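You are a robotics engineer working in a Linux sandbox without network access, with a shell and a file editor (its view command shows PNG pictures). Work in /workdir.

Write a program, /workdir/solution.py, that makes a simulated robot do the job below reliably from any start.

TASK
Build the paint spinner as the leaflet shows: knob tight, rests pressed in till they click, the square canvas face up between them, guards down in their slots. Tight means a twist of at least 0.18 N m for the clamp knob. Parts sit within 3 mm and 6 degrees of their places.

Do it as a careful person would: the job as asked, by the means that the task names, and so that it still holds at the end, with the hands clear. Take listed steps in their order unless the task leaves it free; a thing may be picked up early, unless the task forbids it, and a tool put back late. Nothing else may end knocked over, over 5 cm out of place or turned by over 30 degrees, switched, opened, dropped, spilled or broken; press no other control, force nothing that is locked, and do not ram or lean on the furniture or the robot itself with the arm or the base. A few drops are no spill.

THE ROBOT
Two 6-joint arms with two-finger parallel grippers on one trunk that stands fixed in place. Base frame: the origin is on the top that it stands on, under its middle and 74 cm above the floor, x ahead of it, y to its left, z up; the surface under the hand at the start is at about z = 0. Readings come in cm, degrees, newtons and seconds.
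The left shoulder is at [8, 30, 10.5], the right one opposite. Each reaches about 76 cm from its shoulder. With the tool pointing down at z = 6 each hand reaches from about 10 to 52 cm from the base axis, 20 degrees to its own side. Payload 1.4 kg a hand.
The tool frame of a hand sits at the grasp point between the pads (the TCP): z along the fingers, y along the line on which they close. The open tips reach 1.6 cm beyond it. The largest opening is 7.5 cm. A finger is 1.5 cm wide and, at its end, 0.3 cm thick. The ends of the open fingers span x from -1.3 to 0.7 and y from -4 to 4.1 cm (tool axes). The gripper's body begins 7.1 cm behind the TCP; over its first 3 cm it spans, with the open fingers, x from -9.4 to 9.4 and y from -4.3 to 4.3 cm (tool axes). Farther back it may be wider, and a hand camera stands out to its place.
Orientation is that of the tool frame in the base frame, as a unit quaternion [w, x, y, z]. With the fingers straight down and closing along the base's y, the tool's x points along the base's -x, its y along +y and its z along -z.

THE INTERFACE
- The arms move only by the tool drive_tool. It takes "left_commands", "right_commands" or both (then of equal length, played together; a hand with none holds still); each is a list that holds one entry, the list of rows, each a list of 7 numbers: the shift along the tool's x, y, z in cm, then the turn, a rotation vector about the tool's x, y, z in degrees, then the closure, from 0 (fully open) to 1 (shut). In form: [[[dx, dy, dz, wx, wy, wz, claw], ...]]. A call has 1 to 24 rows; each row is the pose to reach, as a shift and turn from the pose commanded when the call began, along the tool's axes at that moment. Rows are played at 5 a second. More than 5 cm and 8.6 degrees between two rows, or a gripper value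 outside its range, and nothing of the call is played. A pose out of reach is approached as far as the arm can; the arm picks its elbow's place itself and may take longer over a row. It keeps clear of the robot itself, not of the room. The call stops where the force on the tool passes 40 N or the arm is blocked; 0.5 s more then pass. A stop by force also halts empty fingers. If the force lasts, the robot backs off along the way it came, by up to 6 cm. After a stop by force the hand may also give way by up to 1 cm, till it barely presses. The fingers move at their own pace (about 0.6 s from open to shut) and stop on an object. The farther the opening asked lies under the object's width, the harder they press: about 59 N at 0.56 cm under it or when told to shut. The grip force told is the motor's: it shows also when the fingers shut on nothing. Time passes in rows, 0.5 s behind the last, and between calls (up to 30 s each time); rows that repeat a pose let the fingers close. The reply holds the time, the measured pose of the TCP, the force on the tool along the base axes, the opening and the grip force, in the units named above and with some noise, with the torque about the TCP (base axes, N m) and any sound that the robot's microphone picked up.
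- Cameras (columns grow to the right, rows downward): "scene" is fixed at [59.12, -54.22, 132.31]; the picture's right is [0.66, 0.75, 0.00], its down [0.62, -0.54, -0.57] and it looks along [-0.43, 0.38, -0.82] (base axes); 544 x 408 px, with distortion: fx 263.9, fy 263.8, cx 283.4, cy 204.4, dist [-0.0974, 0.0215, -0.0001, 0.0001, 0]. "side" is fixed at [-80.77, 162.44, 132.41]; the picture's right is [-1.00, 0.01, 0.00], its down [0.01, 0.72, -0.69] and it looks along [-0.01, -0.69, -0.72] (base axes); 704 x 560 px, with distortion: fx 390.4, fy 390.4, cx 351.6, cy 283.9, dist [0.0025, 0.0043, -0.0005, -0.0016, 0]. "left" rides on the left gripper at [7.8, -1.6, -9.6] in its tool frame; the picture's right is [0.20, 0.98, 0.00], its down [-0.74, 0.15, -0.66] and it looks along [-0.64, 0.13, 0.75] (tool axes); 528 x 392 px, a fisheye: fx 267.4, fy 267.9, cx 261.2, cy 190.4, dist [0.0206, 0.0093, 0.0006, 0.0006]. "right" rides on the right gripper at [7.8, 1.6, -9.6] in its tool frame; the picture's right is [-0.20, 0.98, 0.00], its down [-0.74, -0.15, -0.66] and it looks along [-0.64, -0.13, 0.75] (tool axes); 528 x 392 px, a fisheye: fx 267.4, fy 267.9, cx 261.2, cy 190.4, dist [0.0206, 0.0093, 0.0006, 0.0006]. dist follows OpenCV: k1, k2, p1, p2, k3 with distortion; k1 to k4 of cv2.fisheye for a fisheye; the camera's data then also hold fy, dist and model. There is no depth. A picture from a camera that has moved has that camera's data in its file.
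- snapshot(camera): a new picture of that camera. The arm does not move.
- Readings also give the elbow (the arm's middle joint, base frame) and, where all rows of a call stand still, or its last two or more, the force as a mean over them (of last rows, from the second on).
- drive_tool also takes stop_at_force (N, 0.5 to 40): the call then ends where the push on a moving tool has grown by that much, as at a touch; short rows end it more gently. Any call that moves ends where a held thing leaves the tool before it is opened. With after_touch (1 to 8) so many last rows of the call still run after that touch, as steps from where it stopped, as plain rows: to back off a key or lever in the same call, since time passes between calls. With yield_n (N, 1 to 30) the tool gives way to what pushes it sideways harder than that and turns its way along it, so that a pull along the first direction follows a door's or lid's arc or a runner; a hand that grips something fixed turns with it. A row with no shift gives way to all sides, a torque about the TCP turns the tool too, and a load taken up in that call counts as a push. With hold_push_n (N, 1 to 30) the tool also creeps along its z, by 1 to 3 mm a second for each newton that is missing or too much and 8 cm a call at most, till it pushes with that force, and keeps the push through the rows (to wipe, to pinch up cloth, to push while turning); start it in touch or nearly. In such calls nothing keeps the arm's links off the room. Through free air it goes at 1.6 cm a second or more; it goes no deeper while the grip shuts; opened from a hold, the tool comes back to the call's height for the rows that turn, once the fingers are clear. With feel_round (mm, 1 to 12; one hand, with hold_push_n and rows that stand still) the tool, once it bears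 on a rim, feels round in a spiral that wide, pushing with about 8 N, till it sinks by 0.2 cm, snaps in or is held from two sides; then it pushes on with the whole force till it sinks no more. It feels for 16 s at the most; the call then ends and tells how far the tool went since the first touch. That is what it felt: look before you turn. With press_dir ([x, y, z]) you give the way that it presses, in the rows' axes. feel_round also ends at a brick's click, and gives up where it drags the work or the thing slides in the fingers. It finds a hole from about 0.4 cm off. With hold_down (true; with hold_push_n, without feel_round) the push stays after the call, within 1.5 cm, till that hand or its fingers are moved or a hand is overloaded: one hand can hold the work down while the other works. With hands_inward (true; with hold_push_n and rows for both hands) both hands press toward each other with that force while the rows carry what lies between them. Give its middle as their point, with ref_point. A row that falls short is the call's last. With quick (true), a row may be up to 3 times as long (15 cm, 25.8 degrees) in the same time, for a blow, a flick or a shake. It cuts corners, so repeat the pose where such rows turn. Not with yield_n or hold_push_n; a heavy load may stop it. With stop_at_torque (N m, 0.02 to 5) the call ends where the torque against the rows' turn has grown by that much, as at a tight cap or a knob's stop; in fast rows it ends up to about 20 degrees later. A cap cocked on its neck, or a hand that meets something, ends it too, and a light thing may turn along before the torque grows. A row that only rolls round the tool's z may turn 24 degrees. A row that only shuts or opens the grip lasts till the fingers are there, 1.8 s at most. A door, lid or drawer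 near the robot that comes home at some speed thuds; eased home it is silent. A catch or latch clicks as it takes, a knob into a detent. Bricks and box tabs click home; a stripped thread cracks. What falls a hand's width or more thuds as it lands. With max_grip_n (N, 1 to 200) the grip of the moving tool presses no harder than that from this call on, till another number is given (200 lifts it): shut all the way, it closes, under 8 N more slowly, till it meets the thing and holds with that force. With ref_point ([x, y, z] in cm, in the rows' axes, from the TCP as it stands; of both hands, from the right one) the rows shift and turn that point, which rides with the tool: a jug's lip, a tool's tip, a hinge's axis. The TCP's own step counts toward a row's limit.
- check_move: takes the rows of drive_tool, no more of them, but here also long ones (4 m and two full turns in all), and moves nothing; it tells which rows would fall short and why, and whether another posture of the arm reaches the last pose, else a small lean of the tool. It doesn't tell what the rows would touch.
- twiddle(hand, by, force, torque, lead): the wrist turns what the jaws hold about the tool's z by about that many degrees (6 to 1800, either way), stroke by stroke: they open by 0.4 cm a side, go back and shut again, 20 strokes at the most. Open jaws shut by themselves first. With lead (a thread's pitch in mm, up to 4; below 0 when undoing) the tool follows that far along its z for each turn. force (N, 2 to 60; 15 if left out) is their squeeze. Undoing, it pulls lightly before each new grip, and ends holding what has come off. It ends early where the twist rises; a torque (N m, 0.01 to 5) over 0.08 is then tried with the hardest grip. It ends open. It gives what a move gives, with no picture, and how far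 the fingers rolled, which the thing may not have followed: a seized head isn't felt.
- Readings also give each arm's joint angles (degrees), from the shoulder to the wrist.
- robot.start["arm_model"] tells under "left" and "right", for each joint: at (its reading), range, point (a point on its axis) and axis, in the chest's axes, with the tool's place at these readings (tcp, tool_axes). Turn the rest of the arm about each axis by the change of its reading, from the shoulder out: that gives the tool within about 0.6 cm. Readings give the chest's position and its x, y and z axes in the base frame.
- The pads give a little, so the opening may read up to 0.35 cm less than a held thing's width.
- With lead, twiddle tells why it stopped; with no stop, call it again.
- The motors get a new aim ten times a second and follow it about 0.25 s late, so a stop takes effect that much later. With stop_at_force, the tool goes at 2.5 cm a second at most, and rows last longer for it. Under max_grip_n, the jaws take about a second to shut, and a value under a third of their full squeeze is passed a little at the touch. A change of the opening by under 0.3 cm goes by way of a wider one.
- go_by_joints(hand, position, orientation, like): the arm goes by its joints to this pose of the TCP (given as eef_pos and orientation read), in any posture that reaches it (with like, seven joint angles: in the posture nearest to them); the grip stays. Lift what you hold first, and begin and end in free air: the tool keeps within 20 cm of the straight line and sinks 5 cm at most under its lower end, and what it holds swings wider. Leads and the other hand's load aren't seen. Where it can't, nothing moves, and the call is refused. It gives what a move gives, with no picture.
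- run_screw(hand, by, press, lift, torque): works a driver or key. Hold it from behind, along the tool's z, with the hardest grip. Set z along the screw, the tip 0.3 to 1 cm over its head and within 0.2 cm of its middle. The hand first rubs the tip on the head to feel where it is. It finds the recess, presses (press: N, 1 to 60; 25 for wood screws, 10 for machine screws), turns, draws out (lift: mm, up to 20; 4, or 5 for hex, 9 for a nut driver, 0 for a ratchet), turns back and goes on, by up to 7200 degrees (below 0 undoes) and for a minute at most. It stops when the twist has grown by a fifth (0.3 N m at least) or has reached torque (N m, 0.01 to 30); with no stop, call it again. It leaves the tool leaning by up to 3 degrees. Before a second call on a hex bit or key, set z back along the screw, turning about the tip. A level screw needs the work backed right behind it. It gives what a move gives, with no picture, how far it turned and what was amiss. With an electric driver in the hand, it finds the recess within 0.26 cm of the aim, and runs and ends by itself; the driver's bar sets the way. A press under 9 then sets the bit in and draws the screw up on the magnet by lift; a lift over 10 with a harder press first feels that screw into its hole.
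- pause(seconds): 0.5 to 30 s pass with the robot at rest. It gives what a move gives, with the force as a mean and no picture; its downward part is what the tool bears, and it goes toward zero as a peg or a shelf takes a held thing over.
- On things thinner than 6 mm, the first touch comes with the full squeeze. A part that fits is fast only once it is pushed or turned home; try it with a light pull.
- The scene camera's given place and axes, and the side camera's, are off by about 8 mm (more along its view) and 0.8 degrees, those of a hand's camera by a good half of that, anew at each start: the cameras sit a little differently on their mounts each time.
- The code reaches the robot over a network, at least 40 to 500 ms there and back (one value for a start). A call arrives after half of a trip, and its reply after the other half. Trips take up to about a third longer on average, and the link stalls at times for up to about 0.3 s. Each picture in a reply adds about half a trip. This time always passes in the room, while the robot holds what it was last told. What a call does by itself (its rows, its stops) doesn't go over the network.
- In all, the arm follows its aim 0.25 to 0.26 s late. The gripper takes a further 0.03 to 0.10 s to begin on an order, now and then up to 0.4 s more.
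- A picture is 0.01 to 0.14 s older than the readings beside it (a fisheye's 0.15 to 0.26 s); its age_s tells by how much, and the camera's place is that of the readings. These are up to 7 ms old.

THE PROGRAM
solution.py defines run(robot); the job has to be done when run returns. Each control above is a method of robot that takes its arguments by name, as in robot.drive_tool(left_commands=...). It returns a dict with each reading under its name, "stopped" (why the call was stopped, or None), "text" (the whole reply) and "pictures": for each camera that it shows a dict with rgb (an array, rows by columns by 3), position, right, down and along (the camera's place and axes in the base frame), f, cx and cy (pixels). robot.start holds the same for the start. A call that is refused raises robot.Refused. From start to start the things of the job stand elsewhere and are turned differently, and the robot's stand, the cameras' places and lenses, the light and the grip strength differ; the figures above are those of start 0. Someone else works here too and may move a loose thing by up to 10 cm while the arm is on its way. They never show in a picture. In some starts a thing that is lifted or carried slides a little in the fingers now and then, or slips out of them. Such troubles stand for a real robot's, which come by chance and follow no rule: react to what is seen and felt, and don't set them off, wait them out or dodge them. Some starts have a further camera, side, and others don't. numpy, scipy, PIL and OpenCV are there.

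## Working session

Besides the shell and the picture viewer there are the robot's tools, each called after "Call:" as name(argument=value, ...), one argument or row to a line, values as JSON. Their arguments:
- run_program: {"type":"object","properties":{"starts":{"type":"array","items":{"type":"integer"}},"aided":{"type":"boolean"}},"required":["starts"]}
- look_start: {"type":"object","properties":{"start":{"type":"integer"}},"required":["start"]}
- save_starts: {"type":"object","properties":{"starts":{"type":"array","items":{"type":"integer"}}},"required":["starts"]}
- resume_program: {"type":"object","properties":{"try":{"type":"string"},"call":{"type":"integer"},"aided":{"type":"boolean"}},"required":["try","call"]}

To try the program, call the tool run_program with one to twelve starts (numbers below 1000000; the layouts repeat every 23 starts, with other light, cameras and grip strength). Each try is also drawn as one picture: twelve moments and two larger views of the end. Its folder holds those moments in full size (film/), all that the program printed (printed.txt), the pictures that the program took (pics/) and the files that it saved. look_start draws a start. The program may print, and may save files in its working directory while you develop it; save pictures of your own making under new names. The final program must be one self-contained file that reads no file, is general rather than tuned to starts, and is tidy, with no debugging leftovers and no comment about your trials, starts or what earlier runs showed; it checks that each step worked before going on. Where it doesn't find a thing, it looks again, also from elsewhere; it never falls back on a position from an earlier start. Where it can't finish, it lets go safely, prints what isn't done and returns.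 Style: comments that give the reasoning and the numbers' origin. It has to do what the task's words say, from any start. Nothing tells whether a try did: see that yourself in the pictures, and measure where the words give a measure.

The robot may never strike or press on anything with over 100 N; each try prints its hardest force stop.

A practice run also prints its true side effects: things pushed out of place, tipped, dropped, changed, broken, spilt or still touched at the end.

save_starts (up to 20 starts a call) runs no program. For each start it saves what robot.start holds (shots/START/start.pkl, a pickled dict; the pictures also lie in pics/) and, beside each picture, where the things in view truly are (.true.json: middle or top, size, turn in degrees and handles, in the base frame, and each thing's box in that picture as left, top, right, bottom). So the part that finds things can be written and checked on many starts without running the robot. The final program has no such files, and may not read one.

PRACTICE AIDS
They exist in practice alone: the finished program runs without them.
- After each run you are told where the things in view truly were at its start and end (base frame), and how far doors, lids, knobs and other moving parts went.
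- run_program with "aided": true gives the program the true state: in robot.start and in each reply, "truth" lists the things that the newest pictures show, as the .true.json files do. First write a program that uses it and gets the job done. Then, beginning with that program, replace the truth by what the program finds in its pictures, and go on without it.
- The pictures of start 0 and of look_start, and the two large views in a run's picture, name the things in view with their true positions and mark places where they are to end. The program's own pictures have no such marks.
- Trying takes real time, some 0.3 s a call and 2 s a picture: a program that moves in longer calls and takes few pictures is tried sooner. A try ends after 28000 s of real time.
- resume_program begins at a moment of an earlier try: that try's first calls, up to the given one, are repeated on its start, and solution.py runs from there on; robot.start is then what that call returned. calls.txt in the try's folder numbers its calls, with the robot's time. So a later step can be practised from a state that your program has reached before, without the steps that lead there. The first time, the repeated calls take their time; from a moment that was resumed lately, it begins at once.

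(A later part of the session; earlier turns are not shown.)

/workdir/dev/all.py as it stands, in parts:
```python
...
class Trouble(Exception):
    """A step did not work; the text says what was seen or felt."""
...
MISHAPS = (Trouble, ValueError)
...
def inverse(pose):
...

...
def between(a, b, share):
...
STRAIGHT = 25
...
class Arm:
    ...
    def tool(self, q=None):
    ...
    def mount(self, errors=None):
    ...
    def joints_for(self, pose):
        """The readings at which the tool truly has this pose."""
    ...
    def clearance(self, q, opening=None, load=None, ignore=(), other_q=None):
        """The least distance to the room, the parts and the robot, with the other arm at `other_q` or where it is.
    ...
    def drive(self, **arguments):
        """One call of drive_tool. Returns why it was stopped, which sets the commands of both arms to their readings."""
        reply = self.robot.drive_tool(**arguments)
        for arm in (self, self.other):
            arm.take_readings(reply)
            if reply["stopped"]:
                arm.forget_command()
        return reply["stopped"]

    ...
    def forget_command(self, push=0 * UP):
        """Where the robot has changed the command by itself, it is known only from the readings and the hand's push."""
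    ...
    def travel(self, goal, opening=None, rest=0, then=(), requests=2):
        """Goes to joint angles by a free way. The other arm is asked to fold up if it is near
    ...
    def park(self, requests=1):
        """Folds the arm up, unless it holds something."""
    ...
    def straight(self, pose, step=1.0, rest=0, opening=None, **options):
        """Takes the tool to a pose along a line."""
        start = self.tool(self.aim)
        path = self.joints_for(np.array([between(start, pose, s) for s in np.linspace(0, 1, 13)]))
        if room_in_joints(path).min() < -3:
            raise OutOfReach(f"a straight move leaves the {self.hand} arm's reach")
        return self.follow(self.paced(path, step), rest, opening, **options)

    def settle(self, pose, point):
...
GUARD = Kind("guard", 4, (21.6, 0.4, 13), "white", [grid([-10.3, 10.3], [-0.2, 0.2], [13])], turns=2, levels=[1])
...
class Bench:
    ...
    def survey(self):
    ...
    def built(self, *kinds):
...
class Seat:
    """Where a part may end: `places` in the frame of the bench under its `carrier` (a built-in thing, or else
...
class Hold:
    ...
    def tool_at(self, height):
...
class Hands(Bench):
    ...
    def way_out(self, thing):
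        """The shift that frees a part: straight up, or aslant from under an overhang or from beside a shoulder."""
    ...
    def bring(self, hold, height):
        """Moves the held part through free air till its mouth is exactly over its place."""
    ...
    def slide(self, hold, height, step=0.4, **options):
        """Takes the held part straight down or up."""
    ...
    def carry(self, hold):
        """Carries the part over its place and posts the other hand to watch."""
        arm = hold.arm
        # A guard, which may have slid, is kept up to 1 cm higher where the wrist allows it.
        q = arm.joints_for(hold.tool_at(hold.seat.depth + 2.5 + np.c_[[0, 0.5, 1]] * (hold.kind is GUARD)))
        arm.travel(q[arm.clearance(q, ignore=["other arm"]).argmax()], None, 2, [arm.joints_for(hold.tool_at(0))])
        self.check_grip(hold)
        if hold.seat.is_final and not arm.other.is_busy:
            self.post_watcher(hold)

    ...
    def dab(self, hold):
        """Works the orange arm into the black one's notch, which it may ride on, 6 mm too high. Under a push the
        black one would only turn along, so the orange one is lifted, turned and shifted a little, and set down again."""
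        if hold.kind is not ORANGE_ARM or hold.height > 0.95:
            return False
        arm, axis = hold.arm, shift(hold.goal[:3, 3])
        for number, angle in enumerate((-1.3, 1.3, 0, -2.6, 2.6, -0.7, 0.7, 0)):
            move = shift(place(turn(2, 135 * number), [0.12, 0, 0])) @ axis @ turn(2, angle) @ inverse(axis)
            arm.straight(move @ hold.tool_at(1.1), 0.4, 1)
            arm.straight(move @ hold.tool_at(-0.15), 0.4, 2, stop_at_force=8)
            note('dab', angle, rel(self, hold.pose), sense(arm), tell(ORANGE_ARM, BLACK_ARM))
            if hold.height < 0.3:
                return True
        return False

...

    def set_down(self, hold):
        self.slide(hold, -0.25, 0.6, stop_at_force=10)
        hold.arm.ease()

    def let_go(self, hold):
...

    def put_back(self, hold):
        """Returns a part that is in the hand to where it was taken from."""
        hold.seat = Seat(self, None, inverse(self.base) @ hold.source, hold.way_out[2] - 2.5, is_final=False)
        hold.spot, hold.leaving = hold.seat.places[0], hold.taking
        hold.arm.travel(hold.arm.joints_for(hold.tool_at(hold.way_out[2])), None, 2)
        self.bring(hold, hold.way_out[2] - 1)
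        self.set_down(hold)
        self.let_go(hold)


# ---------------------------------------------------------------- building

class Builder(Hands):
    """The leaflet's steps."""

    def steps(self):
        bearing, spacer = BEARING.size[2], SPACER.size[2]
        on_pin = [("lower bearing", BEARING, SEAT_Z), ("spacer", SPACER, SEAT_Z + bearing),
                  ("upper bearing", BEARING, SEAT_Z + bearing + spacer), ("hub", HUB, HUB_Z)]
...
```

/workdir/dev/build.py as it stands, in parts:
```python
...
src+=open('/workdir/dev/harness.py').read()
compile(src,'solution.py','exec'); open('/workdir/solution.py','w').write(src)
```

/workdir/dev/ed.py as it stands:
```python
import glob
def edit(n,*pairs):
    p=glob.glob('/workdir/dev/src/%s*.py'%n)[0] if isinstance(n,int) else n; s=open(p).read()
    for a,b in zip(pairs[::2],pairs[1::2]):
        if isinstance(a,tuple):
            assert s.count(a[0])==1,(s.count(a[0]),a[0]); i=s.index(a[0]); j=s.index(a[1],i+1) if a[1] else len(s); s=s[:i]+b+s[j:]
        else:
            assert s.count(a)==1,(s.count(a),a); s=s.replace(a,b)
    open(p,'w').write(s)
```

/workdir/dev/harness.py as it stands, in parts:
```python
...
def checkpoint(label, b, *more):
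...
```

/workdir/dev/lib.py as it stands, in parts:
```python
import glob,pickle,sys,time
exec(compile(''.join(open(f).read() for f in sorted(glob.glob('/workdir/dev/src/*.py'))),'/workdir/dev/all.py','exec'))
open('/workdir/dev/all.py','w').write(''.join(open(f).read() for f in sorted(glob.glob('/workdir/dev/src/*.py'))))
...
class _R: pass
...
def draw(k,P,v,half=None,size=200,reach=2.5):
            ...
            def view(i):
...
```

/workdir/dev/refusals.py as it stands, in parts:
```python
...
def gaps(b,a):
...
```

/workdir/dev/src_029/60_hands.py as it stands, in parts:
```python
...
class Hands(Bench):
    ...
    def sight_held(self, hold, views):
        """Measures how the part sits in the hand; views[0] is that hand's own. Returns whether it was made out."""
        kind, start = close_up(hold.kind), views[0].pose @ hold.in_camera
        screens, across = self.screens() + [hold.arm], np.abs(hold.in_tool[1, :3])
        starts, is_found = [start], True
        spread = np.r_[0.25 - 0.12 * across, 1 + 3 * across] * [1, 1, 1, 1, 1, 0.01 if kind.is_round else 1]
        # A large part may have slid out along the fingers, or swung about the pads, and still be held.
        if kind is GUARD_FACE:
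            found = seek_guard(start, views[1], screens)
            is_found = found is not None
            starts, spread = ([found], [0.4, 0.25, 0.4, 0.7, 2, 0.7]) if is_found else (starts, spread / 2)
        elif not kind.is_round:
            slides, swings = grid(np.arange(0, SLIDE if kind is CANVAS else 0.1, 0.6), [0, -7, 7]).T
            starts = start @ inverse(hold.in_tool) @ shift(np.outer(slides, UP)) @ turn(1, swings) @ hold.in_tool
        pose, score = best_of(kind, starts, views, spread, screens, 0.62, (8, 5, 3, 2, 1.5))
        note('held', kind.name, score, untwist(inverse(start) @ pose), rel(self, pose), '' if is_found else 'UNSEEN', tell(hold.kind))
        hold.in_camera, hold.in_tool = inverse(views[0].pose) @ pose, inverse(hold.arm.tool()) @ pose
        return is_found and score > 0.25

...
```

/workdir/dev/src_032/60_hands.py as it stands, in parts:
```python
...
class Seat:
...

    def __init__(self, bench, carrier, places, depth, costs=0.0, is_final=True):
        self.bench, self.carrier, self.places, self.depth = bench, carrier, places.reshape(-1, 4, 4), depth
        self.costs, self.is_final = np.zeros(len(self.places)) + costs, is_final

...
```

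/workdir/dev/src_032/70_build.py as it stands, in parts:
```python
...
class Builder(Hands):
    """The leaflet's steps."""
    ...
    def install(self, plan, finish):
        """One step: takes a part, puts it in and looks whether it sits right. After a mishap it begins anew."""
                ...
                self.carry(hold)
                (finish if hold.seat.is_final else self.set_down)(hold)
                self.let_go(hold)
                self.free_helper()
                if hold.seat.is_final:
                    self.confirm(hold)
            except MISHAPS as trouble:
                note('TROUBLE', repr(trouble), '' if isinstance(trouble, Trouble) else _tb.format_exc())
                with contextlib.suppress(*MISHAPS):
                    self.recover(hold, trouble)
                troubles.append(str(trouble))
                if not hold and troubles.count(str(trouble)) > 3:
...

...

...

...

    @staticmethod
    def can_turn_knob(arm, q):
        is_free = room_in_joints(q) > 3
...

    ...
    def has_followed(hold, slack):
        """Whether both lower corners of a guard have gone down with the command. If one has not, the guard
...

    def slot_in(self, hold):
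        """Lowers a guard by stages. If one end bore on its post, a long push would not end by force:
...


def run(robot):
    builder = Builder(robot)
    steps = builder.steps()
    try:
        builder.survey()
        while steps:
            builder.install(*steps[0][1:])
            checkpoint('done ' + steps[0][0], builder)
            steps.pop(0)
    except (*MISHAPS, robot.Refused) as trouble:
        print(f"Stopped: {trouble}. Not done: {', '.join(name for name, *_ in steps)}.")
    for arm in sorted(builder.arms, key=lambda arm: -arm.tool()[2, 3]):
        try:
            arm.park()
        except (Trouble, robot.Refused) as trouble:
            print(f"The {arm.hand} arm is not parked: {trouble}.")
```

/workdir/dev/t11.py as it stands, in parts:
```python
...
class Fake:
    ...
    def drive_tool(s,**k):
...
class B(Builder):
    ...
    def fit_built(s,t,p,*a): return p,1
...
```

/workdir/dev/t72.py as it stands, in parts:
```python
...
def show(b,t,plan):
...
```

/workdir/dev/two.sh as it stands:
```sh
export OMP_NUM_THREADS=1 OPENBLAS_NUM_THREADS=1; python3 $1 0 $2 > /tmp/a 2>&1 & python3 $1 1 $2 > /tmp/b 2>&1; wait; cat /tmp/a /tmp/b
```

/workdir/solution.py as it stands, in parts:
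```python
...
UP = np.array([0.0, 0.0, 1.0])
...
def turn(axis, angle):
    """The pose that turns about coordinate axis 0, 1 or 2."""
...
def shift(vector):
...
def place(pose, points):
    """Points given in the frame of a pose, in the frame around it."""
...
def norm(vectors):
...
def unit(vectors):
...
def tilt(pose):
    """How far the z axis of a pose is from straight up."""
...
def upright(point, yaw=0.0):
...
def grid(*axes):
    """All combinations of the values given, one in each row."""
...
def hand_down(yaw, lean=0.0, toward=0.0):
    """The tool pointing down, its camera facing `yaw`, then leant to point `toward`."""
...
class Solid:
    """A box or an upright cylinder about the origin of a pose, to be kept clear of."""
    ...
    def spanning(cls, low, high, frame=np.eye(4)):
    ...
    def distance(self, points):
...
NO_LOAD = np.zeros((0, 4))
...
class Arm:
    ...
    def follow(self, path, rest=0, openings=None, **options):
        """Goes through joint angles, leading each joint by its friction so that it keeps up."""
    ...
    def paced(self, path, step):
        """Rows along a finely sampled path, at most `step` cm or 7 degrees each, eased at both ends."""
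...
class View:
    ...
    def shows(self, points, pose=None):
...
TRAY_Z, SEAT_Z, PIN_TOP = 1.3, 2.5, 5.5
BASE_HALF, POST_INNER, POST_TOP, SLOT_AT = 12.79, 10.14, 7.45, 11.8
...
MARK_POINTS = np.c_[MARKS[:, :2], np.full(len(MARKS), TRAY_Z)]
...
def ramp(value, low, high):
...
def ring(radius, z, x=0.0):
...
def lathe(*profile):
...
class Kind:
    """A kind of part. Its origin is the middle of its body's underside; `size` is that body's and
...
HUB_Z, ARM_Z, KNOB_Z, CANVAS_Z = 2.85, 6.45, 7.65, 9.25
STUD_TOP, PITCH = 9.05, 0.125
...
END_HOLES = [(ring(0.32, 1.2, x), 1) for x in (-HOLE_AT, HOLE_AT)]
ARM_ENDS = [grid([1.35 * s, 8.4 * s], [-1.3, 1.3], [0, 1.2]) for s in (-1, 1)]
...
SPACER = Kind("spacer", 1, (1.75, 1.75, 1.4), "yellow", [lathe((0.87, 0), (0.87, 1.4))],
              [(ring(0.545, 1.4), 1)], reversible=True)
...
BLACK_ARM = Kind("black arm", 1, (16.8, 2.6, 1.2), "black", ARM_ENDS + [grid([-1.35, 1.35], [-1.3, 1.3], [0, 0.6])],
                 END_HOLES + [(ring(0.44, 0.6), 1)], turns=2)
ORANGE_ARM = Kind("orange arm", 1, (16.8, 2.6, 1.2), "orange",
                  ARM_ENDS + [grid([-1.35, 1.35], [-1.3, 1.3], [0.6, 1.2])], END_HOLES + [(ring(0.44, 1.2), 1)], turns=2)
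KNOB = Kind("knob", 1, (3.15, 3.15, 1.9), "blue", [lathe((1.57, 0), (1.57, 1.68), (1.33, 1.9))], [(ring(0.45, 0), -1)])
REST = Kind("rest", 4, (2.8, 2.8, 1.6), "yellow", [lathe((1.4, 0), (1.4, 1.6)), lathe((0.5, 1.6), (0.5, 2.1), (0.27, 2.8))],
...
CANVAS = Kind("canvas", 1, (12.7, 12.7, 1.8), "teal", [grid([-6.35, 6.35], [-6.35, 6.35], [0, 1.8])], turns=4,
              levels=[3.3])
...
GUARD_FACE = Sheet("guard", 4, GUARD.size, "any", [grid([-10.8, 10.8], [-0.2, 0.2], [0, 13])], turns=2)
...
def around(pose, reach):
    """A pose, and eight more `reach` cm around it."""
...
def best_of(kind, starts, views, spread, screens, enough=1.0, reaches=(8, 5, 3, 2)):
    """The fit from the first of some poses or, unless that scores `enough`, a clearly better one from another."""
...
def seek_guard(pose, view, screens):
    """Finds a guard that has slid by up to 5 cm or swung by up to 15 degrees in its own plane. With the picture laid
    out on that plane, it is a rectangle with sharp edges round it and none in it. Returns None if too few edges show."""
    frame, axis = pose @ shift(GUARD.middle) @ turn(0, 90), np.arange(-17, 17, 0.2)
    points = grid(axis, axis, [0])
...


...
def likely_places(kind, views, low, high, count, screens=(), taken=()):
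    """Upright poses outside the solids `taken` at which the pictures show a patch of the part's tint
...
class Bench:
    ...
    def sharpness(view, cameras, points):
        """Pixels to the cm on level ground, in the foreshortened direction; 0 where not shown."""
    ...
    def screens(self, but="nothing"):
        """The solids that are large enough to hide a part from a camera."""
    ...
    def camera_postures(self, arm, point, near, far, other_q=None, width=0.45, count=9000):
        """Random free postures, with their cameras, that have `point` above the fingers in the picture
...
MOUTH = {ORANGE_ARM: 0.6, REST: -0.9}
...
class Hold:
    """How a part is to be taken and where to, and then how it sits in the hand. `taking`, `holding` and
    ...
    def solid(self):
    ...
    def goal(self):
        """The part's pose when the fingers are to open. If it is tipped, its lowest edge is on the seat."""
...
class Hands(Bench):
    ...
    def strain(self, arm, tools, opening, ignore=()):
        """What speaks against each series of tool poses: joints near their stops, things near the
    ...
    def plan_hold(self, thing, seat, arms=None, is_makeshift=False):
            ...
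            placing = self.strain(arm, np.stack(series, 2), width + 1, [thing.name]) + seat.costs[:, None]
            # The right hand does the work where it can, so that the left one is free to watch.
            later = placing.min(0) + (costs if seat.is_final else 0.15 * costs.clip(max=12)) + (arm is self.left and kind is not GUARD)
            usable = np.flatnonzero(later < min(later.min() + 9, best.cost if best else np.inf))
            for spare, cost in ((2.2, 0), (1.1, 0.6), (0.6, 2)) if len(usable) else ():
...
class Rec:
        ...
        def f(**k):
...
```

```bash
cd /workdir/dev; cat > /tmp/e.py <<'E'
from ed import edit
edit(20,
'''        path = self.joints_for(np.array([between(start, pose, s) for s in np.linspace(0, 1, 13)]))
        if room_in_joints''',
'''        path = self.joints_for(np.array([between(start, pose, s) for s in np.linspace(0, 1, 13)]))
        # With the elbow nearly straight, the first poses may have no solution although the arm is there.
        unsolved = np.isnan(path).any(1).argmin()
        path[:unsolved] = np.linspace(self.aim, path[unsolved], unsolved + 1)[:-1]
        if room_in_joints''',
'''        reply = self.robot.drive_tool(**arguments)
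''','''        try:
            reply = self.robot.drive_tool(**arguments)
        except self.robot.Refused as refusal:
            self.forget_command()
            raise Trouble(f"a move is refused: {refusal}") from refusal
''')
edit(60,
'''        # A guard, which may have slid, is kept up to 1 cm higher where the wrist allows it.
''','''        # A guard, which may have slid, is kept up to 1 cm higher where wrist and elbow allow it.
''',
'''        arm.travel(q[arm.clearance(q, ignore=["other arm"]).argmax()], None, 2, [arm.joints_for(hold.tool_at(0))])
''','''        room = np.where(q[:, 2] > STRAIGHT, arm.clearance(q, ignore=["other arm"]), -99)
        arm.travel(q[room.argmax()], None, 2, [arm.joints_for(hold.tool_at(0))])
''',
'''            arm.straight(move @ hold.tool_at(-0.15), 0.4, 2, stop_at_force=8)
''','''            arm.straight(move @ hold.tool_at(0), 0.4, 2)
''',
('    def put_back(self, hold):',None),
'''    def put_back(self, hold):
        """Returns a part that is in the hand to where it was taken from. The hand's errors are the same there
        as when it took the part, so all that counts is how that sits before the camera."""
        hold.seat = Seat(self, None, inverse(self.base) @ hold.source, hold.way_out[2] - 2.5, is_final=False)
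        hold.spot, hold.leaving, hold.in_tool = hold.seat.places[0], hold.taking, hold.arm.mount() @ hold.in_camera
        hold.arm.travel(hold.arm.joints_for(hold.tool_at(hold.way_out[2])), None, 2)
        stages = np.arange(hold.way_out[2] - 2.9, 0.9, -0.8) if hold.kind is GUARD else []
        for _ in range(3):
            self.bring(hold, hold.way_out[2] - 1)
            for height in stages:
                self.slide(hold, height)
                if not self.has_followed(hold, 0.35):
                    break
            else:
                break
        self.set_down(hold)
        self.let_go(hold)
''')
s=open('src/70_build.py').read()
i=s.index('    @staticmethod\n    def has_followed'); j=s.index('    def slot_in')
hf=s[i:j]; open('src/70_build.py','w').write(s[:i]+s[j:])
edit(60,'    def set_down(self, hold):\n',hf+'    def set_down(self, hold):\n')
edit(70,
'''                with contextlib.suppress(*MISHAPS):
                    self.recover''','''                print(f"Setback: {str(trouble).split(';')[0]}.")
                with contextlib.suppress(*MISHAPS):
                    self.recover''',
('def run(robot):',None),
'''def run(robot):
    builder = Builder(robot)
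    steps = builder.steps()
    try:
        builder.survey()
        while steps:
            builder.install(*steps[0][1:])
            checkpoint('done ' + steps[0][0], builder)
            steps.pop(0)
        print("The spinner is built.")
    except MISHAPS as trouble:
        print(f"Stopped: {trouble}. Not done: {', '.join(name for name, *_ in steps)}.")
    for arm in sorted(builder.arms, key=lambda arm: -arm.tool()[2, 3]):
        try:
            arm.park()
        except MISHAPS as trouble:
            print(f"The {arm.hand} arm is not parked: {trouble}.")
''')
E
cp -r src src_032b; PYTHONPATH=.:$PYTHONPATH python3 /tmp/e.py; grep -n "note(\|checkpoint(\|REC\|_tb\|tell(\|sense(\| rel(" src/*.py | grep -v "^\S*\s*note(" 
```

```text
src/70_build.py:560:            checkpoint('done ' + steps[0][0], builder)
```

```bash
cd /workdir/dev; sed -i 's/np.arange(hold.way_out\[2\] - 2.9, 0.9, -0.8)/np.arange(hold.way_out[2] - 3, 1, -0.8)/' src/60_hands.py; cat > final.py <<'E'
import glob,re,ast,builtins,collections,symtable
src=''.join(open(f).read() for f in sorted(glob.glob('/workdir/dev/src/*.py')))
src=re.sub(r'(?m)^\s*?(note|checkpoint)\(.*\n','',src) if False else ''.join(l for l in src.splitlines(True) if not re.match(r'\s*(note|checkpoint)\(',l))
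src=re.sub(r'\n+(# -{20,})',r'\n\n\n\1',src); src=re.sub(r'\n{4,}','\n\n\n',src).rstrip()+'\n'
tree=ast.parse(src); open('/workdir/solution.py','w').write(src)
top=symtable.symtable(src,'s','exec'); G={s.get_name() for s in top.get_symbols() if s.is_assigned() or s.is_imported() or s.is_namespace()}
def walk(t):
    for s in t.get_symbols():
        if s.is_global() and s.is_referenced() and s.get_name() not in G and not hasattr(builtins,s.get_name()): print('UNDEFINED',s.get_name(),t.get_name())
    for c in t.get_children(): walk(c)
walk(top)
loads=collections.Counter([n.id for n in ast.walk(tree) if isinstance(n,ast.Name) and isinstance(n.ctx,ast.Load)]+[n.attr for n in ast.walk(tree) if isinstance(n,ast.Attribute) and isinstance(n.ctx,ast.Load)])
print('unused globals',[g for g in G if not loads[g]])
for n in ast.walk(tree):
    if isinstance(n,ast.Attribute) and isinstance(n.ctx,ast.Store) and not loads[n.attr]: print('unused attr',n.attr,n.lineno)
    if isinstance(n,ast.FunctionDef):
        if not loads[n.name] and n.name not in('__init__','run'): print('unused def',n.name)
        L={m.id for m in ast.walk(n) if isinstance(m,ast.Name) and isinstance(m.ctx,ast.Load)}
        S={m.id for m in ast.walk(n) if isinstance(m,ast.Name) and isinstance(m.ctx,ast.Store)}|{a.arg for a in n.args.args}
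        if S-L-{'_','self'}: print('unused in',n.name,S-L-{'_','self'})
print(len(src.splitlines()),'lines; longest',max(map(len,src.splitlines())),'; over 125:',sum(len(l)>125 for l in src.splitlines()))
E
python3 final.py; awk 'length>125{print NR": "$0}' ../solution.py
```

```text
unused globals []
2750 lines; longest 138 ; over 125: 21
1050:              [grid(*[[POST_INNER, BASE_HALF]] * 2, [TRAY_Z, POST_TOP]) * [*corner, 1] for corner in grid([-1, 1], [-1, 1])], turns=4)
1166:         merit = sum(cv2.filter2D(edge, -1, stencil, borderType=cv2.BORDER_CONSTANT) for edge, stencil in zip(edges, stencils))
1541:         taken = self.solids_like(kind) + [Solid(shift(point), [1.2, 1.2, 1], True) for other, point in self.mistaken if other is kind]
1582:         q, cameras = self.camera_postures(arm, thing.middle, 12.5 + 0.75 * kind.size[0], 28 + 0.6 * kind.size[0], arm.other.parked)
1616:             pose, score = best_of(GUARD_FACE, along(guard.pose, 0.9, 4), views, [1, 0.3, 0.05, 1.5, 0.5, 2], self.screens(guard.name))
1722:         taking, holding, leaving = (at @ hand_down(0, 90 - d) @ turn(2, roll) @ shift([0.6, 0, -0.3]) for d in (dip, 0, last_dip))
1769:         return self.seat.frame @ self.spot @ shift(np.abs(tipped[2, :2] * self.kind.size[:2]).max() / 2 * UP - tipped[2, 3] * UP) @ tipped
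1826:             later = placing.min(0) + (costs if seat.is_final else 0.15 * costs.clip(max=12)) + (arm is self.left and kind is not GUARD)
1950:             seen, score = best_of(kind, around(self.base, 0.8), [view], [0.25, 0.25, 0.15, 0.2, 0.2, 1.5 if tells_turn else 0.4],
1981:             merit += (norm(np.cross(sights, unit((hold.arm.tool() @ hold.arm.mount())[:3, 3] - middle))) - 0.7 * sights[:, 2] ** 2
2163:             circles = place(turn(2, 45 * np.arange(len(radii))), [1, 0, 0]) * np.outer(radii, [1, 0.65, 0]) @ hold.goal[:3, :3].T
2272:         """Finds a lost part again. Till then it may stand anywhere, so the hands go no lower than its top or than they are."""
2295:             # The smaller a part, the less its outline tells of its tilt. A canvas caught on a pin slants by 3 degrees or more.
2353:         seat = Seat(self, None, inverse(self.base) @ places[gaps > 1.4], 1, (costs + 3 * ramp(gaps, 4, 1.4))[gaps > 1.4], False)
2377:         series = np.stack([tools, tools @ shift(-3 * UP), *(shift(step) @ tools for step in (way / 4, way / 2, way, way + 3 * UP))], 1)
2378:         costs = np.array([self.strain(arm, series, 0.1, [thing.name]) + 16 * (1 + tools[:, 2, :3] @ unit(np.array([1, 0, 2])))
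2381:         return Hold(self.arms[i], thing, thing.pose, [0] + [inverse(thing.pose) @ tools[j]] * 3, 0.1, way, None, None, costs[i, j])
2427:         tools = shift(tips) @ hand_down(draw(-180, 180, count), draw(30, 75, count), inward + draw(-50, 50, count)) @ shift(-0.7 * UP)
2575:                     cost = costs.min() - 2 * away + bool(angle) + abs(angle) / 200 + norm(rest.middle - helper.other.foot) / 8
2614:         eye, peg, middle = place(inverse(seen), np.array([view.eye, place(hold.pose, hold.mouth), place(hold.pose, REST.middle)]))
2700:                         heapq.heappush(queue, (cost + hold.cost + (3 if state[i] < 4 else -5), then, len(seen), first or hold))
```

```bash
cd /workdir/dev; awk 'length>120 && length<=125{print NR": "$0}' ../solution.py; cp ../solution.py /tmp/before.py
```

```text
332:         centres = np.concatenate([place(f[1], upper), place(f[2], fore), place(f[3], motor), place(f[6], held[:, :3])], -2)
350:         return np.min([(solid.distance(centres) - radii).min(-1) - margin for solid, margin in kept_off], 0) - self.caution
463:         """One call of drive_tool. Returns why it was stopped, which sets the commands of both arms to their readings."""
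547:         """Slower with a load, so that it keeps its seat. The fingers go to their new opening where they have most room."""
548:         rows = self.paced(np.vstack([np.linspace(a, b, 30) for a, b in zip(way, way[1:])]), 2.8 if len(self.load) else 4.0)
798:         if peak < 25 or max(inside.shape) > 4 * scale or spoilt[box][ndimage.binary_dilation(inside, iterations=3)].any():
808:     """How many marks fit spots, and at which pose of the base, going by any two spots that could be two larger marks."""
987:         hull = lathe(*[(radius, z) for radius, *ends in [(self.size[0] / 2, 0, self.size[2]), *self.pins] for z in ends])
1038:                   ARM_ENDS + [grid([-1.35, 1.35], [-1.3, 1.3], [0.6, 1.2])], END_HOLES + [(ring(0.44, 1.2), 1)], turns=2)
1040: REST = Kind("rest", 4, (2.8, 2.8, 1.6), "yellow", [lathe((1.4, 0), (1.4, 1.6)), lathe((0.5, 1.6), (0.5, 2.1), (0.27, 2.8))],
1048: BOARD = Kind("board", 1, (17.5, 17.5, 1.2), "brown", [grid([-8.73, 8.73], [-8.73, 8.73], [0, 1.2])], turns=4, levels=[0])
1153:     out on that plane, it is a rectangle with sharp edges round it and none in it. Returns None if too few edges show."""
1338:                 good = (self.sharpness(self.narrow_view[arm], cameras, place(self.base, MARK_POINTS)) - 3).clip(0, 3).sum(1)
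1397:             solids[f"post {side}"] = Solid.spanning([POST_INNER, POST_INNER, 0], [BASE_HALF, BASE_HALF, POST_TOP], frame)
1496:         supports = [solid for name, solid in self.solids.items() if name.startswith(("board", "tray")) or " arm" in name]
1531:         return sorted(views, key=lambda view: norm(view.eye - face) / (0.2 + view.shows(place(pose, kind.pieces[0])).mean()))
1537:         """Picks the parts of a kind that are still missing out of the pictures at hand, if they score at `least` so much."""
1543:         for pose in likely_places(kind, self.views, (-9, self.wall_y - 2), (66, 46), missing + (9 if kind is SPACER else 3),
1807:         ways = np.array([UP] + [hand_down(0, 180 - slant, yaw)[:3, 2] for slant, yaw in grid([30, 55], range(0, 360, 30))])
1847:                     best = Hold(arm, thing, sources[i], (width, taking[k], holding[k], leaving[k]), width + spare, way_out,
1860:         spread = [0.5, 0.5, 0.15 if slant < 1 else 0.5, slant + (kind is GUARD_FACE), slant, 0.01 if kind.is_round else 3]
2006:         starts, spread = [start], np.r_[0.25 - 0.12 * across, 1 + 3 * across] * [1, 1, 1, 1, 1, 0.01 if kind.is_round else 1]
2018:             pose, score = best_of(kind, starts, views, spread, screens, 0.72 if kind is CANVAS else 0.62, (8, 5, 3, 2, 1.5))
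2054:                 pose, score = self.fit_built(upper, upper.pose @ turn(2, angle), views, screens, 0 if angle else 0.45, False)
2117:         black one would only turn along, so the orange one is lifted, turned and shifted a little, and set down again."""
2274:         self.solids["unseen"] = Solid.spanning([14, -200, 0], [200, 200, np.clip(lowest, 1, hold.kind.size[2] + TRAY_Z)])
2343:             slants = [slant for slant in (-110, -90, -30, -20, 0, 20, 30, 90, 110) if abs(slant) < tilt(thing.pose) + 12]
2372:         way = ways[(gaps.clip(max=2.5).mean(0) + 2 * gaps.min(0).clip(max=0.5) + cdist(tip + ways, feet).min(1).clip(max=14)
2397:         seat = Seat(self, self.built(BLACK_ARM)[0], upright(ARM_Z * UP, [90, 270]), STUD_TOP - ARM_Z - MOUTH[ORANGE_ARM])
2406:             is_free[is_free] = arm.clearance(q[is_free], 4.4, NO_LOAD, ("hub", "black", "orange", "knob", "other arm")) > 0.7
2540:             if norm((tool() - planned)[:3, 3]) > 1.5 or arm.clearance(q, 4.8, ignore=["clutter", "other arm"]).min() < -0.4:
```

```bash
cd /workdir/dev; cat > /tmp/e.py <<'E'
from ed import edit
edit(20,
'''        centres = np.concatenate([place(f[1], upper), place(f[2], fore), place(f[3], motor), place(f[6], held[:, :3])], -2)
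''','''        centres = np.concatenate([place(f[1], upper), place(f[2], fore), place(f[3], motor),
                                  place(f[6], held[:, :3])], -2)
''',
'''        return np.min([(solid.distance(centres) - radii).min(-1) - margin for solid, margin in kept_off], 0) - self.caution
''','''        gaps = [(solid.distance(centres) - radii).min(-1) - margin for solid, margin in kept_off]
        return np.min(gaps, 0) - self.caution
''',
'Returns why it was stopped, which sets the commands of both arms to their readings.','Returns why it was stopped, which sets both arms\' commands to their readings.',
'Slower with a load, so that it keeps its seat. The fingers go to their new opening where they have most room.','Slower with a load, so that it keeps its seat. The fingers open or shut where they have most room.',
'''        rows = self.paced(np.vstack([np.linspace(a, b, 30) for a, b in zip(way, way[1:])]), 2.8 if len(self.load) else 4.0)
''','''        path = np.vstack([np.linspace(a, b, 30) for a, b in zip(way, way[1:])])
        rows = self.paced(path, 2.8 if len(self.load) else 4.0)
''')
edit(30,
'''        if peak < 25 or max(inside.shape) > 4 * scale or spoilt[box][ndimage.binary_dilation(inside, iterations=3)].any():
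''','''        if (peak < 25 or max(inside.shape) > 4 * scale
                or spoilt[box][ndimage.binary_dilation(inside, iterations=3)].any()):
''',
'going by any two spots that could be two larger marks.','going by any two that could be larger marks.')
edit(40,
'''        hull = lathe(*[(radius, z) for radius, *ends in [(self.size[0] / 2, 0, self.size[2]), *self.pins] for z in ends])
''','''        cylinders = [(self.size[0] / 2, 0, self.size[2]), *self.pins]
        hull = lathe(*[(radius, z) for radius, *ends in cylinders for z in ends])
''',
'''ORANGE_ARM = Kind("orange arm", 1, (16.8, 2.6, 1.2), "orange",
                  ARM_ENDS + [grid([-1.35, 1.35], [-1.3, 1.3], [0.6, 1.2])], END_HOLES + [(ring(0.44, 1.2), 1)], turns=2)
''','''ORANGE_ARM = Kind("orange arm", 1, BLACK_ARM.size, "orange", ARM_ENDS + [grid([-1.35, 1.35], [-1.3, 1.3], [0.6, 1.2])],
                  END_HOLES + [(ring(0.44, 1.2), 1)], turns=2)
''',
'''"yellow", [lathe((1.4, 0), (1.4, 1.6)), lathe((0.5, 1.6), (0.5, 2.1), (0.27, 2.8))],
''','''"yellow",
            [lathe((1.4, 0), (1.4, 1.6)), lathe((0.5, 1.6), (0.5, 2.1), (0.27, 2.8))],
''',
'''[-8.73, 8.73], [0, 1.2])], turns=4, levels=[0])''','''[-8.73, 8.73], [0, 1.2])], turns=4,
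             levels=[0])''',
''' * [*corner, 1] for corner in grid([-1, 1], [-1, 1])], turns=4)''',''' * [*corner, 1]
              for corner in grid([-1, 1], [-1, 1])], turns=4)''',
'''in its own plane. With the picture laid
    out on that plane, it is a rectangle with sharp edges round it and none in it. Returns None if too few edges show."""''',
'''in its own plane.
    With the picture laid out on that plane, it is a rectangle with sharp edges round it and none in it.
    Returns None if too few edges show."""''',
'''borderType=cv2.BORDER_CONSTANT) for edge, stencil in zip(edges, stencils))''','''borderType=cv2.BORDER_CONSTANT)
                    for edge, stencil in zip(edges, stencils))''')
edit(50,
'''                good = (self.sharpness(self.narrow_view[arm], cameras, place(self.base, MARK_POINTS)) - 3).clip(0, 3).sum(1)
''','''                sharp = self.sharpness(self.narrow_view[arm], cameras, place(self.base, MARK_POINTS))
                good = (sharp - 3).clip(0, 3).sum(1)
''',
'Solid.spanning([POST_INNER, POST_INNER, 0], [BASE_HALF, BASE_HALF, POST_TOP], frame)','''Solid.spanning(
                [POST_INNER, POST_INNER, 0], [BASE_HALF, BASE_HALF, POST_TOP], frame)''',
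'''self.solids.items() if name.startswith(("board", "tray"))''','''self.solids.items()
                    if name.startswith(("board", "tray"))''',
'''        return sorted(views, key=lambda view: norm(view.eye - face) / (0.2 + view.shows(place(pose, kind.pieces[0])).mean()))
''','''        corners = place(pose, kind.pieces[0])
        return sorted(views, key=lambda view: norm(view.eye - face) / (0.2 + view.shows(corners).mean()))
''',
'Picks the parts of a kind that are still missing out of the pictures at hand, if they score at `least` so much.','Picks the missing parts of a kind out of the pictures at hand, if they score at `least` so much.',
'''[1.2, 1.2, 1], True) for other, point in self.mistaken if other is kind]
        found = []
        for pose in likely_places(kind, self.views, (-9, self.wall_y - 2), (66, 46), missing + (9 if kind is SPACER else 3),
                                  self.screens(kind.name), taken):
''','''[1.2, 1.2, 1], True)
                                          for other, point in self.mistaken if other is kind]
        found = []
        for pose in likely_places(kind, self.views, (-9, self.wall_y - 2), (66, 46),
                                  missing + (9 if kind is SPACER else 3), self.screens(kind.name), taken):
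''',
'''        q, cameras = self.camera_postures(arm, thing.middle, 12.5 + 0.75 * kind.size[0], 28 + 0.6 * kind.size[0], arm.other.parked)
''','''        near, far = 12.5 + 0.75 * kind.size[0], 28 + 0.6 * kind.size[0]
        q, cameras = self.camera_postures(arm, thing.middle, near, far, arm.other.parked)
''',
'''[1, 0.3, 0.05, 1.5, 0.5, 2], self.screens(guard.name))''','''[1, 0.3, 0.05, 1.5, 0.5, 2],
                                  self.screens(guard.name))''')
edit(60,
'''shift([0.6, 0, -0.3]) for d in (dip, 0, last_dip))''','''shift([0.6, 0, -0.3])
                                    for d in (dip, 0, last_dip))''',
'''        return self.seat.frame @ self.spot @ shift(np.abs(tipped[2, :2] * self.kind.size[:2]).max() / 2 * UP - tipped[2, 3] * UP) @ tipped
''','''        rise = np.abs(tipped[2, :2] * self.kind.size[:2]).max() / 2 - tipped[2, 3]
        return self.seat.frame @ self.spot @ shift(rise * UP) @ tipped
''',
'''            # The right hand does the work where it can, so that the left one is free to watch.
            later = placing.min(0) + (costs if seat.is_final else 0.15 * costs.clip(max=12)) + (arm is self.left and kind is not GUARD)
''','''            later = placing.min(0) + (costs if seat.is_final else 0.15 * costs.clip(max=12))
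            # The right hand does the work where it can, so that the left one is free to watch.
            later += arm is self.left and kind is not GUARD
''',
'''[:3, 2] for slant, yaw in grid([30, 55], range(0, 360, 30))])''','''[:3, 2]
                                for slant, yaw in grid([30, 55], range(0, 360, 30))])''',
'''width + spare, way_out,
                                seat, seat''','''width + spare,
                                way_out, seat, seat''',
'''slant + (kind is GUARD_FACE), slant, 0.01 if kind.is_round else 3]''','''
                  slant + (kind is GUARD_FACE), slant, 0.01 if kind.is_round else 3]''',
'''else 0.5, 
''','''else 0.5,
''',
'''            seen, score = best_of(kind, around(self.base, 0.8), [view], [0.25, 0.25, 0.15, 0.2, 0.2, 1.5 if tells_turn else 0.4],
                                  screens, 0.55 if shown > 0.3 else -1)
''','''            spread = [0.25, 0.25, 0.15, 0.2, 0.2, 1.5 if tells_turn else 0.4]
            seen, score = best_of(kind, around(self.base, 0.8), [view], spread, screens, 0.55 if shown > 0.3 else -1)
''',
'''            merit += (norm(np.cross(sights, unit((hold.arm.tool() @ hold.arm.mount())[:3, 3] - middle))) - 0.7 * sights[:, 2] ** 2
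''','''            other_sight = unit((hold.arm.tool() @ hold.arm.mount())[:3, 3] - middle)
            merit += (norm(np.cross(sights, other_sight)) - 0.7 * sights[:, 2] ** 2
''',
'''        starts, spread = [start], np.r_[0.25 - 0.12 * across, 1 + 3 * across] * [1, 1, 1, 1, 1, 0.01 if kind.is_round else 1]
''','''        spread = np.r_[0.25 - 0.12 * across, 1 + 3 * across] * [1, 1, 1, 1, 1, 0.01 if kind.is_round else 1]
        starts = [start]
''',
'''            pose, score = best_of(kind, starts, views, spread, screens, 0.72 if kind is CANVAS else 0.62, (8, 5, 3, 2, 1.5))
''','''            enough = 0.72 if kind is CANVAS else 0.62
            pose, score = best_of(kind, starts, views, spread, screens, enough, (8, 5, 3, 2, 1.5))
''',
'''                pose, score = self.fit_built(upper, upper.pose @ turn(2, angle), views, screens, 0 if angle else 0.45, False)
''','''                start = upper.pose @ turn(2, angle)
                pose, score = self.fit_built(upper, start, views, screens, 0 if angle else 0.45, False)
''',
'''black one would only turn along, so the orange one is lifted, turned and shifted a little, and set down again.''','''black one would only turn along, so the orange one is lifted, moved a little, and set down again.''',
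'''            circles = place(turn(2, 45 * np.arange(len(radii))), [1, 0, 0]) * np.outer(radii, [1, 0.65, 0]) @ hold.goal[:3, :3].T
            arm.follow(arm.joints_for(shift(circles) @ tool), 1)
''','''            circles = place(turn(2, 45 * np.arange(len(radii))), [1, 0, 0]) * np.outer(radii, [1, 0.65, 0])
            arm.follow(arm.joints_for(shift(circles @ hold.goal[:3, :3].T) @ tool), 1)
''')
edit(70,
'''Till then it may stand anywhere, so the hands go no lower than its top or than they are."""''','''Till then it may stand anywhere,
        so the hands go no lower than its top or than they are."""''',
'''        self.solids["unseen"] = Solid.spanning([14, -200, 0], [200, 200, np.clip(lowest, 1, hold.kind.size[2] + TRAY_Z)])
''','''        top = np.clip(lowest, 1, hold.kind.size[2] + TRAY_Z)
        self.solids["unseen"] = Solid.spanning([14, -200, 0], [200, 200, top])
''',
'''tells of its tilt. A canvas caught''','''tells of its tilt.
            # A canvas caught''',
'''        seat = Seat(self, None, inverse(self.base) @ places[gaps > 1.4], 1, (costs + 3 * ramp(gaps, 4, 1.4))[gaps > 1.4], False)
''','''        costs, is_free = costs + 3 * ramp(gaps, 4, 1.4), gaps > 1.4
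        seat = Seat(self, None, inverse(self.base) @ places[is_free], 1, costs[is_free], False)
''',
'''        way = ways[(gaps.clip(max=2.5).mean(0) + 2 * gaps.min(0).clip(max=0.5) + cdist(tip + ways, feet).min(1).clip(max=14)
                    + 0.4''','''        way = ways[(gaps.clip(max=2.5).mean(0) + 2 * gaps.min(0).clip(max=0.5)
                    + cdist(tip + ways, feet).min(1).clip(max=14) + 0.4''',
'''        series = np.stack([tools, tools @ shift(-3 * UP), *(shift(step) @ tools for step in (way / 4, way / 2, way, way + 3 * UP))], 1)
        costs = np.array([self.strain(arm, series, 0.1, [thing.name]) + 16 * (1 + tools[:, 2, :3] @ unit(np.array([1, 0, 2])))
                          for arm in self.arms])
''','''        drawn = [shift(step) @ tools for step in (way / 4, way / 2, way, way + 3 * UP)]
        series = np.stack([tools, tools @ shift(-3 * UP), *drawn], 1)
        bluntness = 1 + tools[:, 2, :3] @ unit(np.array([1, 0, 2]))
        costs = np.array([self.strain(arm, series, 0.1, [thing.name]) + 16 * bluntness for arm in self.arms])
''',
'''        return Hold(self.arms[i], thing, thing.pose, [0] + [inverse(thing.pose) @ tools[j]] * 3, 0.1, way, None, None, costs[i, j])
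''','''        grasp = [0] + [inverse(thing.pose) @ tools[j]] * 3
        return Hold(self.arms[i], thing, thing.pose, grasp, 0.1, way, None, None, costs[i, j])
''',
'''        seat = Seat(self, self.built(BLACK_ARM)[0], upright(ARM_Z * UP, [90, 270]), STUD_TOP - ARM_Z - MOUTH[ORANGE_ARM])
''','''        depth = STUD_TOP - ARM_Z - MOUTH[ORANGE_ARM]
        seat = Seat(self, self.built(BLACK_ARM)[0], upright(ARM_Z * UP, [90, 270]), depth)
''',
'''            is_free[is_free] = arm.clearance(q[is_free], 4.4, NO_LOAD, ("hub", "black", "orange", "knob", "other arm")) > 0.7
''','''            gaps = arm.clearance(q[is_free], 4.4, NO_LOAD, ("hub", "black", "orange", "knob", "other arm"))
            is_free[is_free] = gaps > 0.7
''',
'''        tools = shift(tips) @ hand_down(draw(-180, 180, count), draw(30, 75, count), inward + draw(-50, 50, count)) @ shift(-0.7 * UP)
''','''        leant = hand_down(draw(-180, 180, count), draw(30, 75, count), inward + draw(-50, 50, count))
        tools = shift(tips) @ leant @ shift(-0.7 * UP)
''',
'''            if norm((tool() - planned)[:3, 3]) > 1.5 or arm.clearance(q, 4.8, ignore=["clutter", "other arm"]).min() < -0.4:
''','''            has_moved = norm((tool() - planned)[:3, 3]) > 1.5
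            if has_moved or arm.clearance(q, 4.8, ignore=["clutter", "other arm"]).min() < -0.4:
''')
E
PYTHONPATH=.:$PYTHONPATH python3 /tmp/e.py && python3 final.py; grep -n " $" ../solution.py; cd ..; cat dev/t11.py | head -30; N=20 sh dev/two.sh dev/t11.py '[7,19]' | cut -c1-200 | tail -8
```

```text
unused globals []
2786 lines; longest 130 ; over 125: 3
# whole job on a kinematic stand-in from true layouts: tests planning only. usage: t11.py part(0/1) [list]
import sys,json; sys.path.insert(0,'dev')
import lib
from lib import *
class Fake:
    Refused=ZeroDivisionError
    def __init__(s,n):
        s.start=pickle.load(open(f'shots/{n}/start.pkl','rb')); s.r={k:v for k,v in s.start.items() if k!='pictures'}; s.r['text']='click'
        s.T={h:chain(h,Arm(s,h,{}).q)[-1] for h in SIDE}; s.minw={h:0 for h in SIDE}; s.strokes=0; s.calls=0
    def drive_tool(s,**k):
        s.r['stopped']=None; s.calls+=1
        for h in SIDE:
            if h+'_commands' in k:
                r=np.array(k[h+'_commands'][0][-1]); s.T[h]=s.T[h]@twist(r[:6]); q=joints_of(h,s.T[h]); g=-SIDE[h]
                s.r.update({h+'_joint angles':[g*q[0],q[1],0,q[2],q[3],90+g*q[4],g*q[5]],h+'_eef_pos':s.T[h][:3,3],h+'_grip_width':max(s.minw[h],7.5*(1-r[6]))}); s.r['time']+=len(k[h+'_commands'][0])/5+.8
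                s.r[h+'_wrist_torque']=[0,0,.5*(s.strokes>3)]
        if 'stop_at_torque' in k:
            s.strokes+=1
            if s.strokes>3: s.r['stopped']='torque'
        return dict(s.r)
class B(Builder):
    first={SPACER:shift([18,-8,0]),BEARING:shift([18,-8,0])}
    def sight_loose(s,h,r): s.robot.minw[h.arm.hand]=h.width-.1; s.robot.r['time']+=.5
    def look_at_base(s,*a): s.robot.r['time']+=1.5; return []
    def aim(s,*a): s.robot.r['time']+=1.5; return True
    def sight_cross(s,*a): pass
    def fit_built(s,t,p,*a): return p,1
    def look_again(s,*a): pass
    def find(s,k):
        if not s.loose(k): t=Thing(k,s.first[k],1); s.put(t,t.pose)
7 BEA r0 SPA r0 BEA r0 HUB r0 BLA r0 ORA r0 KNO r0 RES (1,0) r0 RES (1,60) r0 RES (1,90) r0 RES (1,90) r0 CAN 8.1 inf inf inf 6.7 5.8 5.5 4.1 6.7 r4 GUA NFLR5 r1 GUA l1 GUA r1 GUA l6 | cpu 40 sim 1488
19 BEA r0 SPA r0 BEA r1 HUB r4 BLA r0 ORA r0 KNO r0 RES (1,0) r0 RES (3,15) r0 RES (3,-135) r0 RES (1,-90) r0 CAN 13.4 13.2 inf 4.2 3.4 3.2 4.8 5.8 9.0 r3 GUA NLFR4 l0 GUA l1 GUA r1 GUA l3 | cpu 45 si
```

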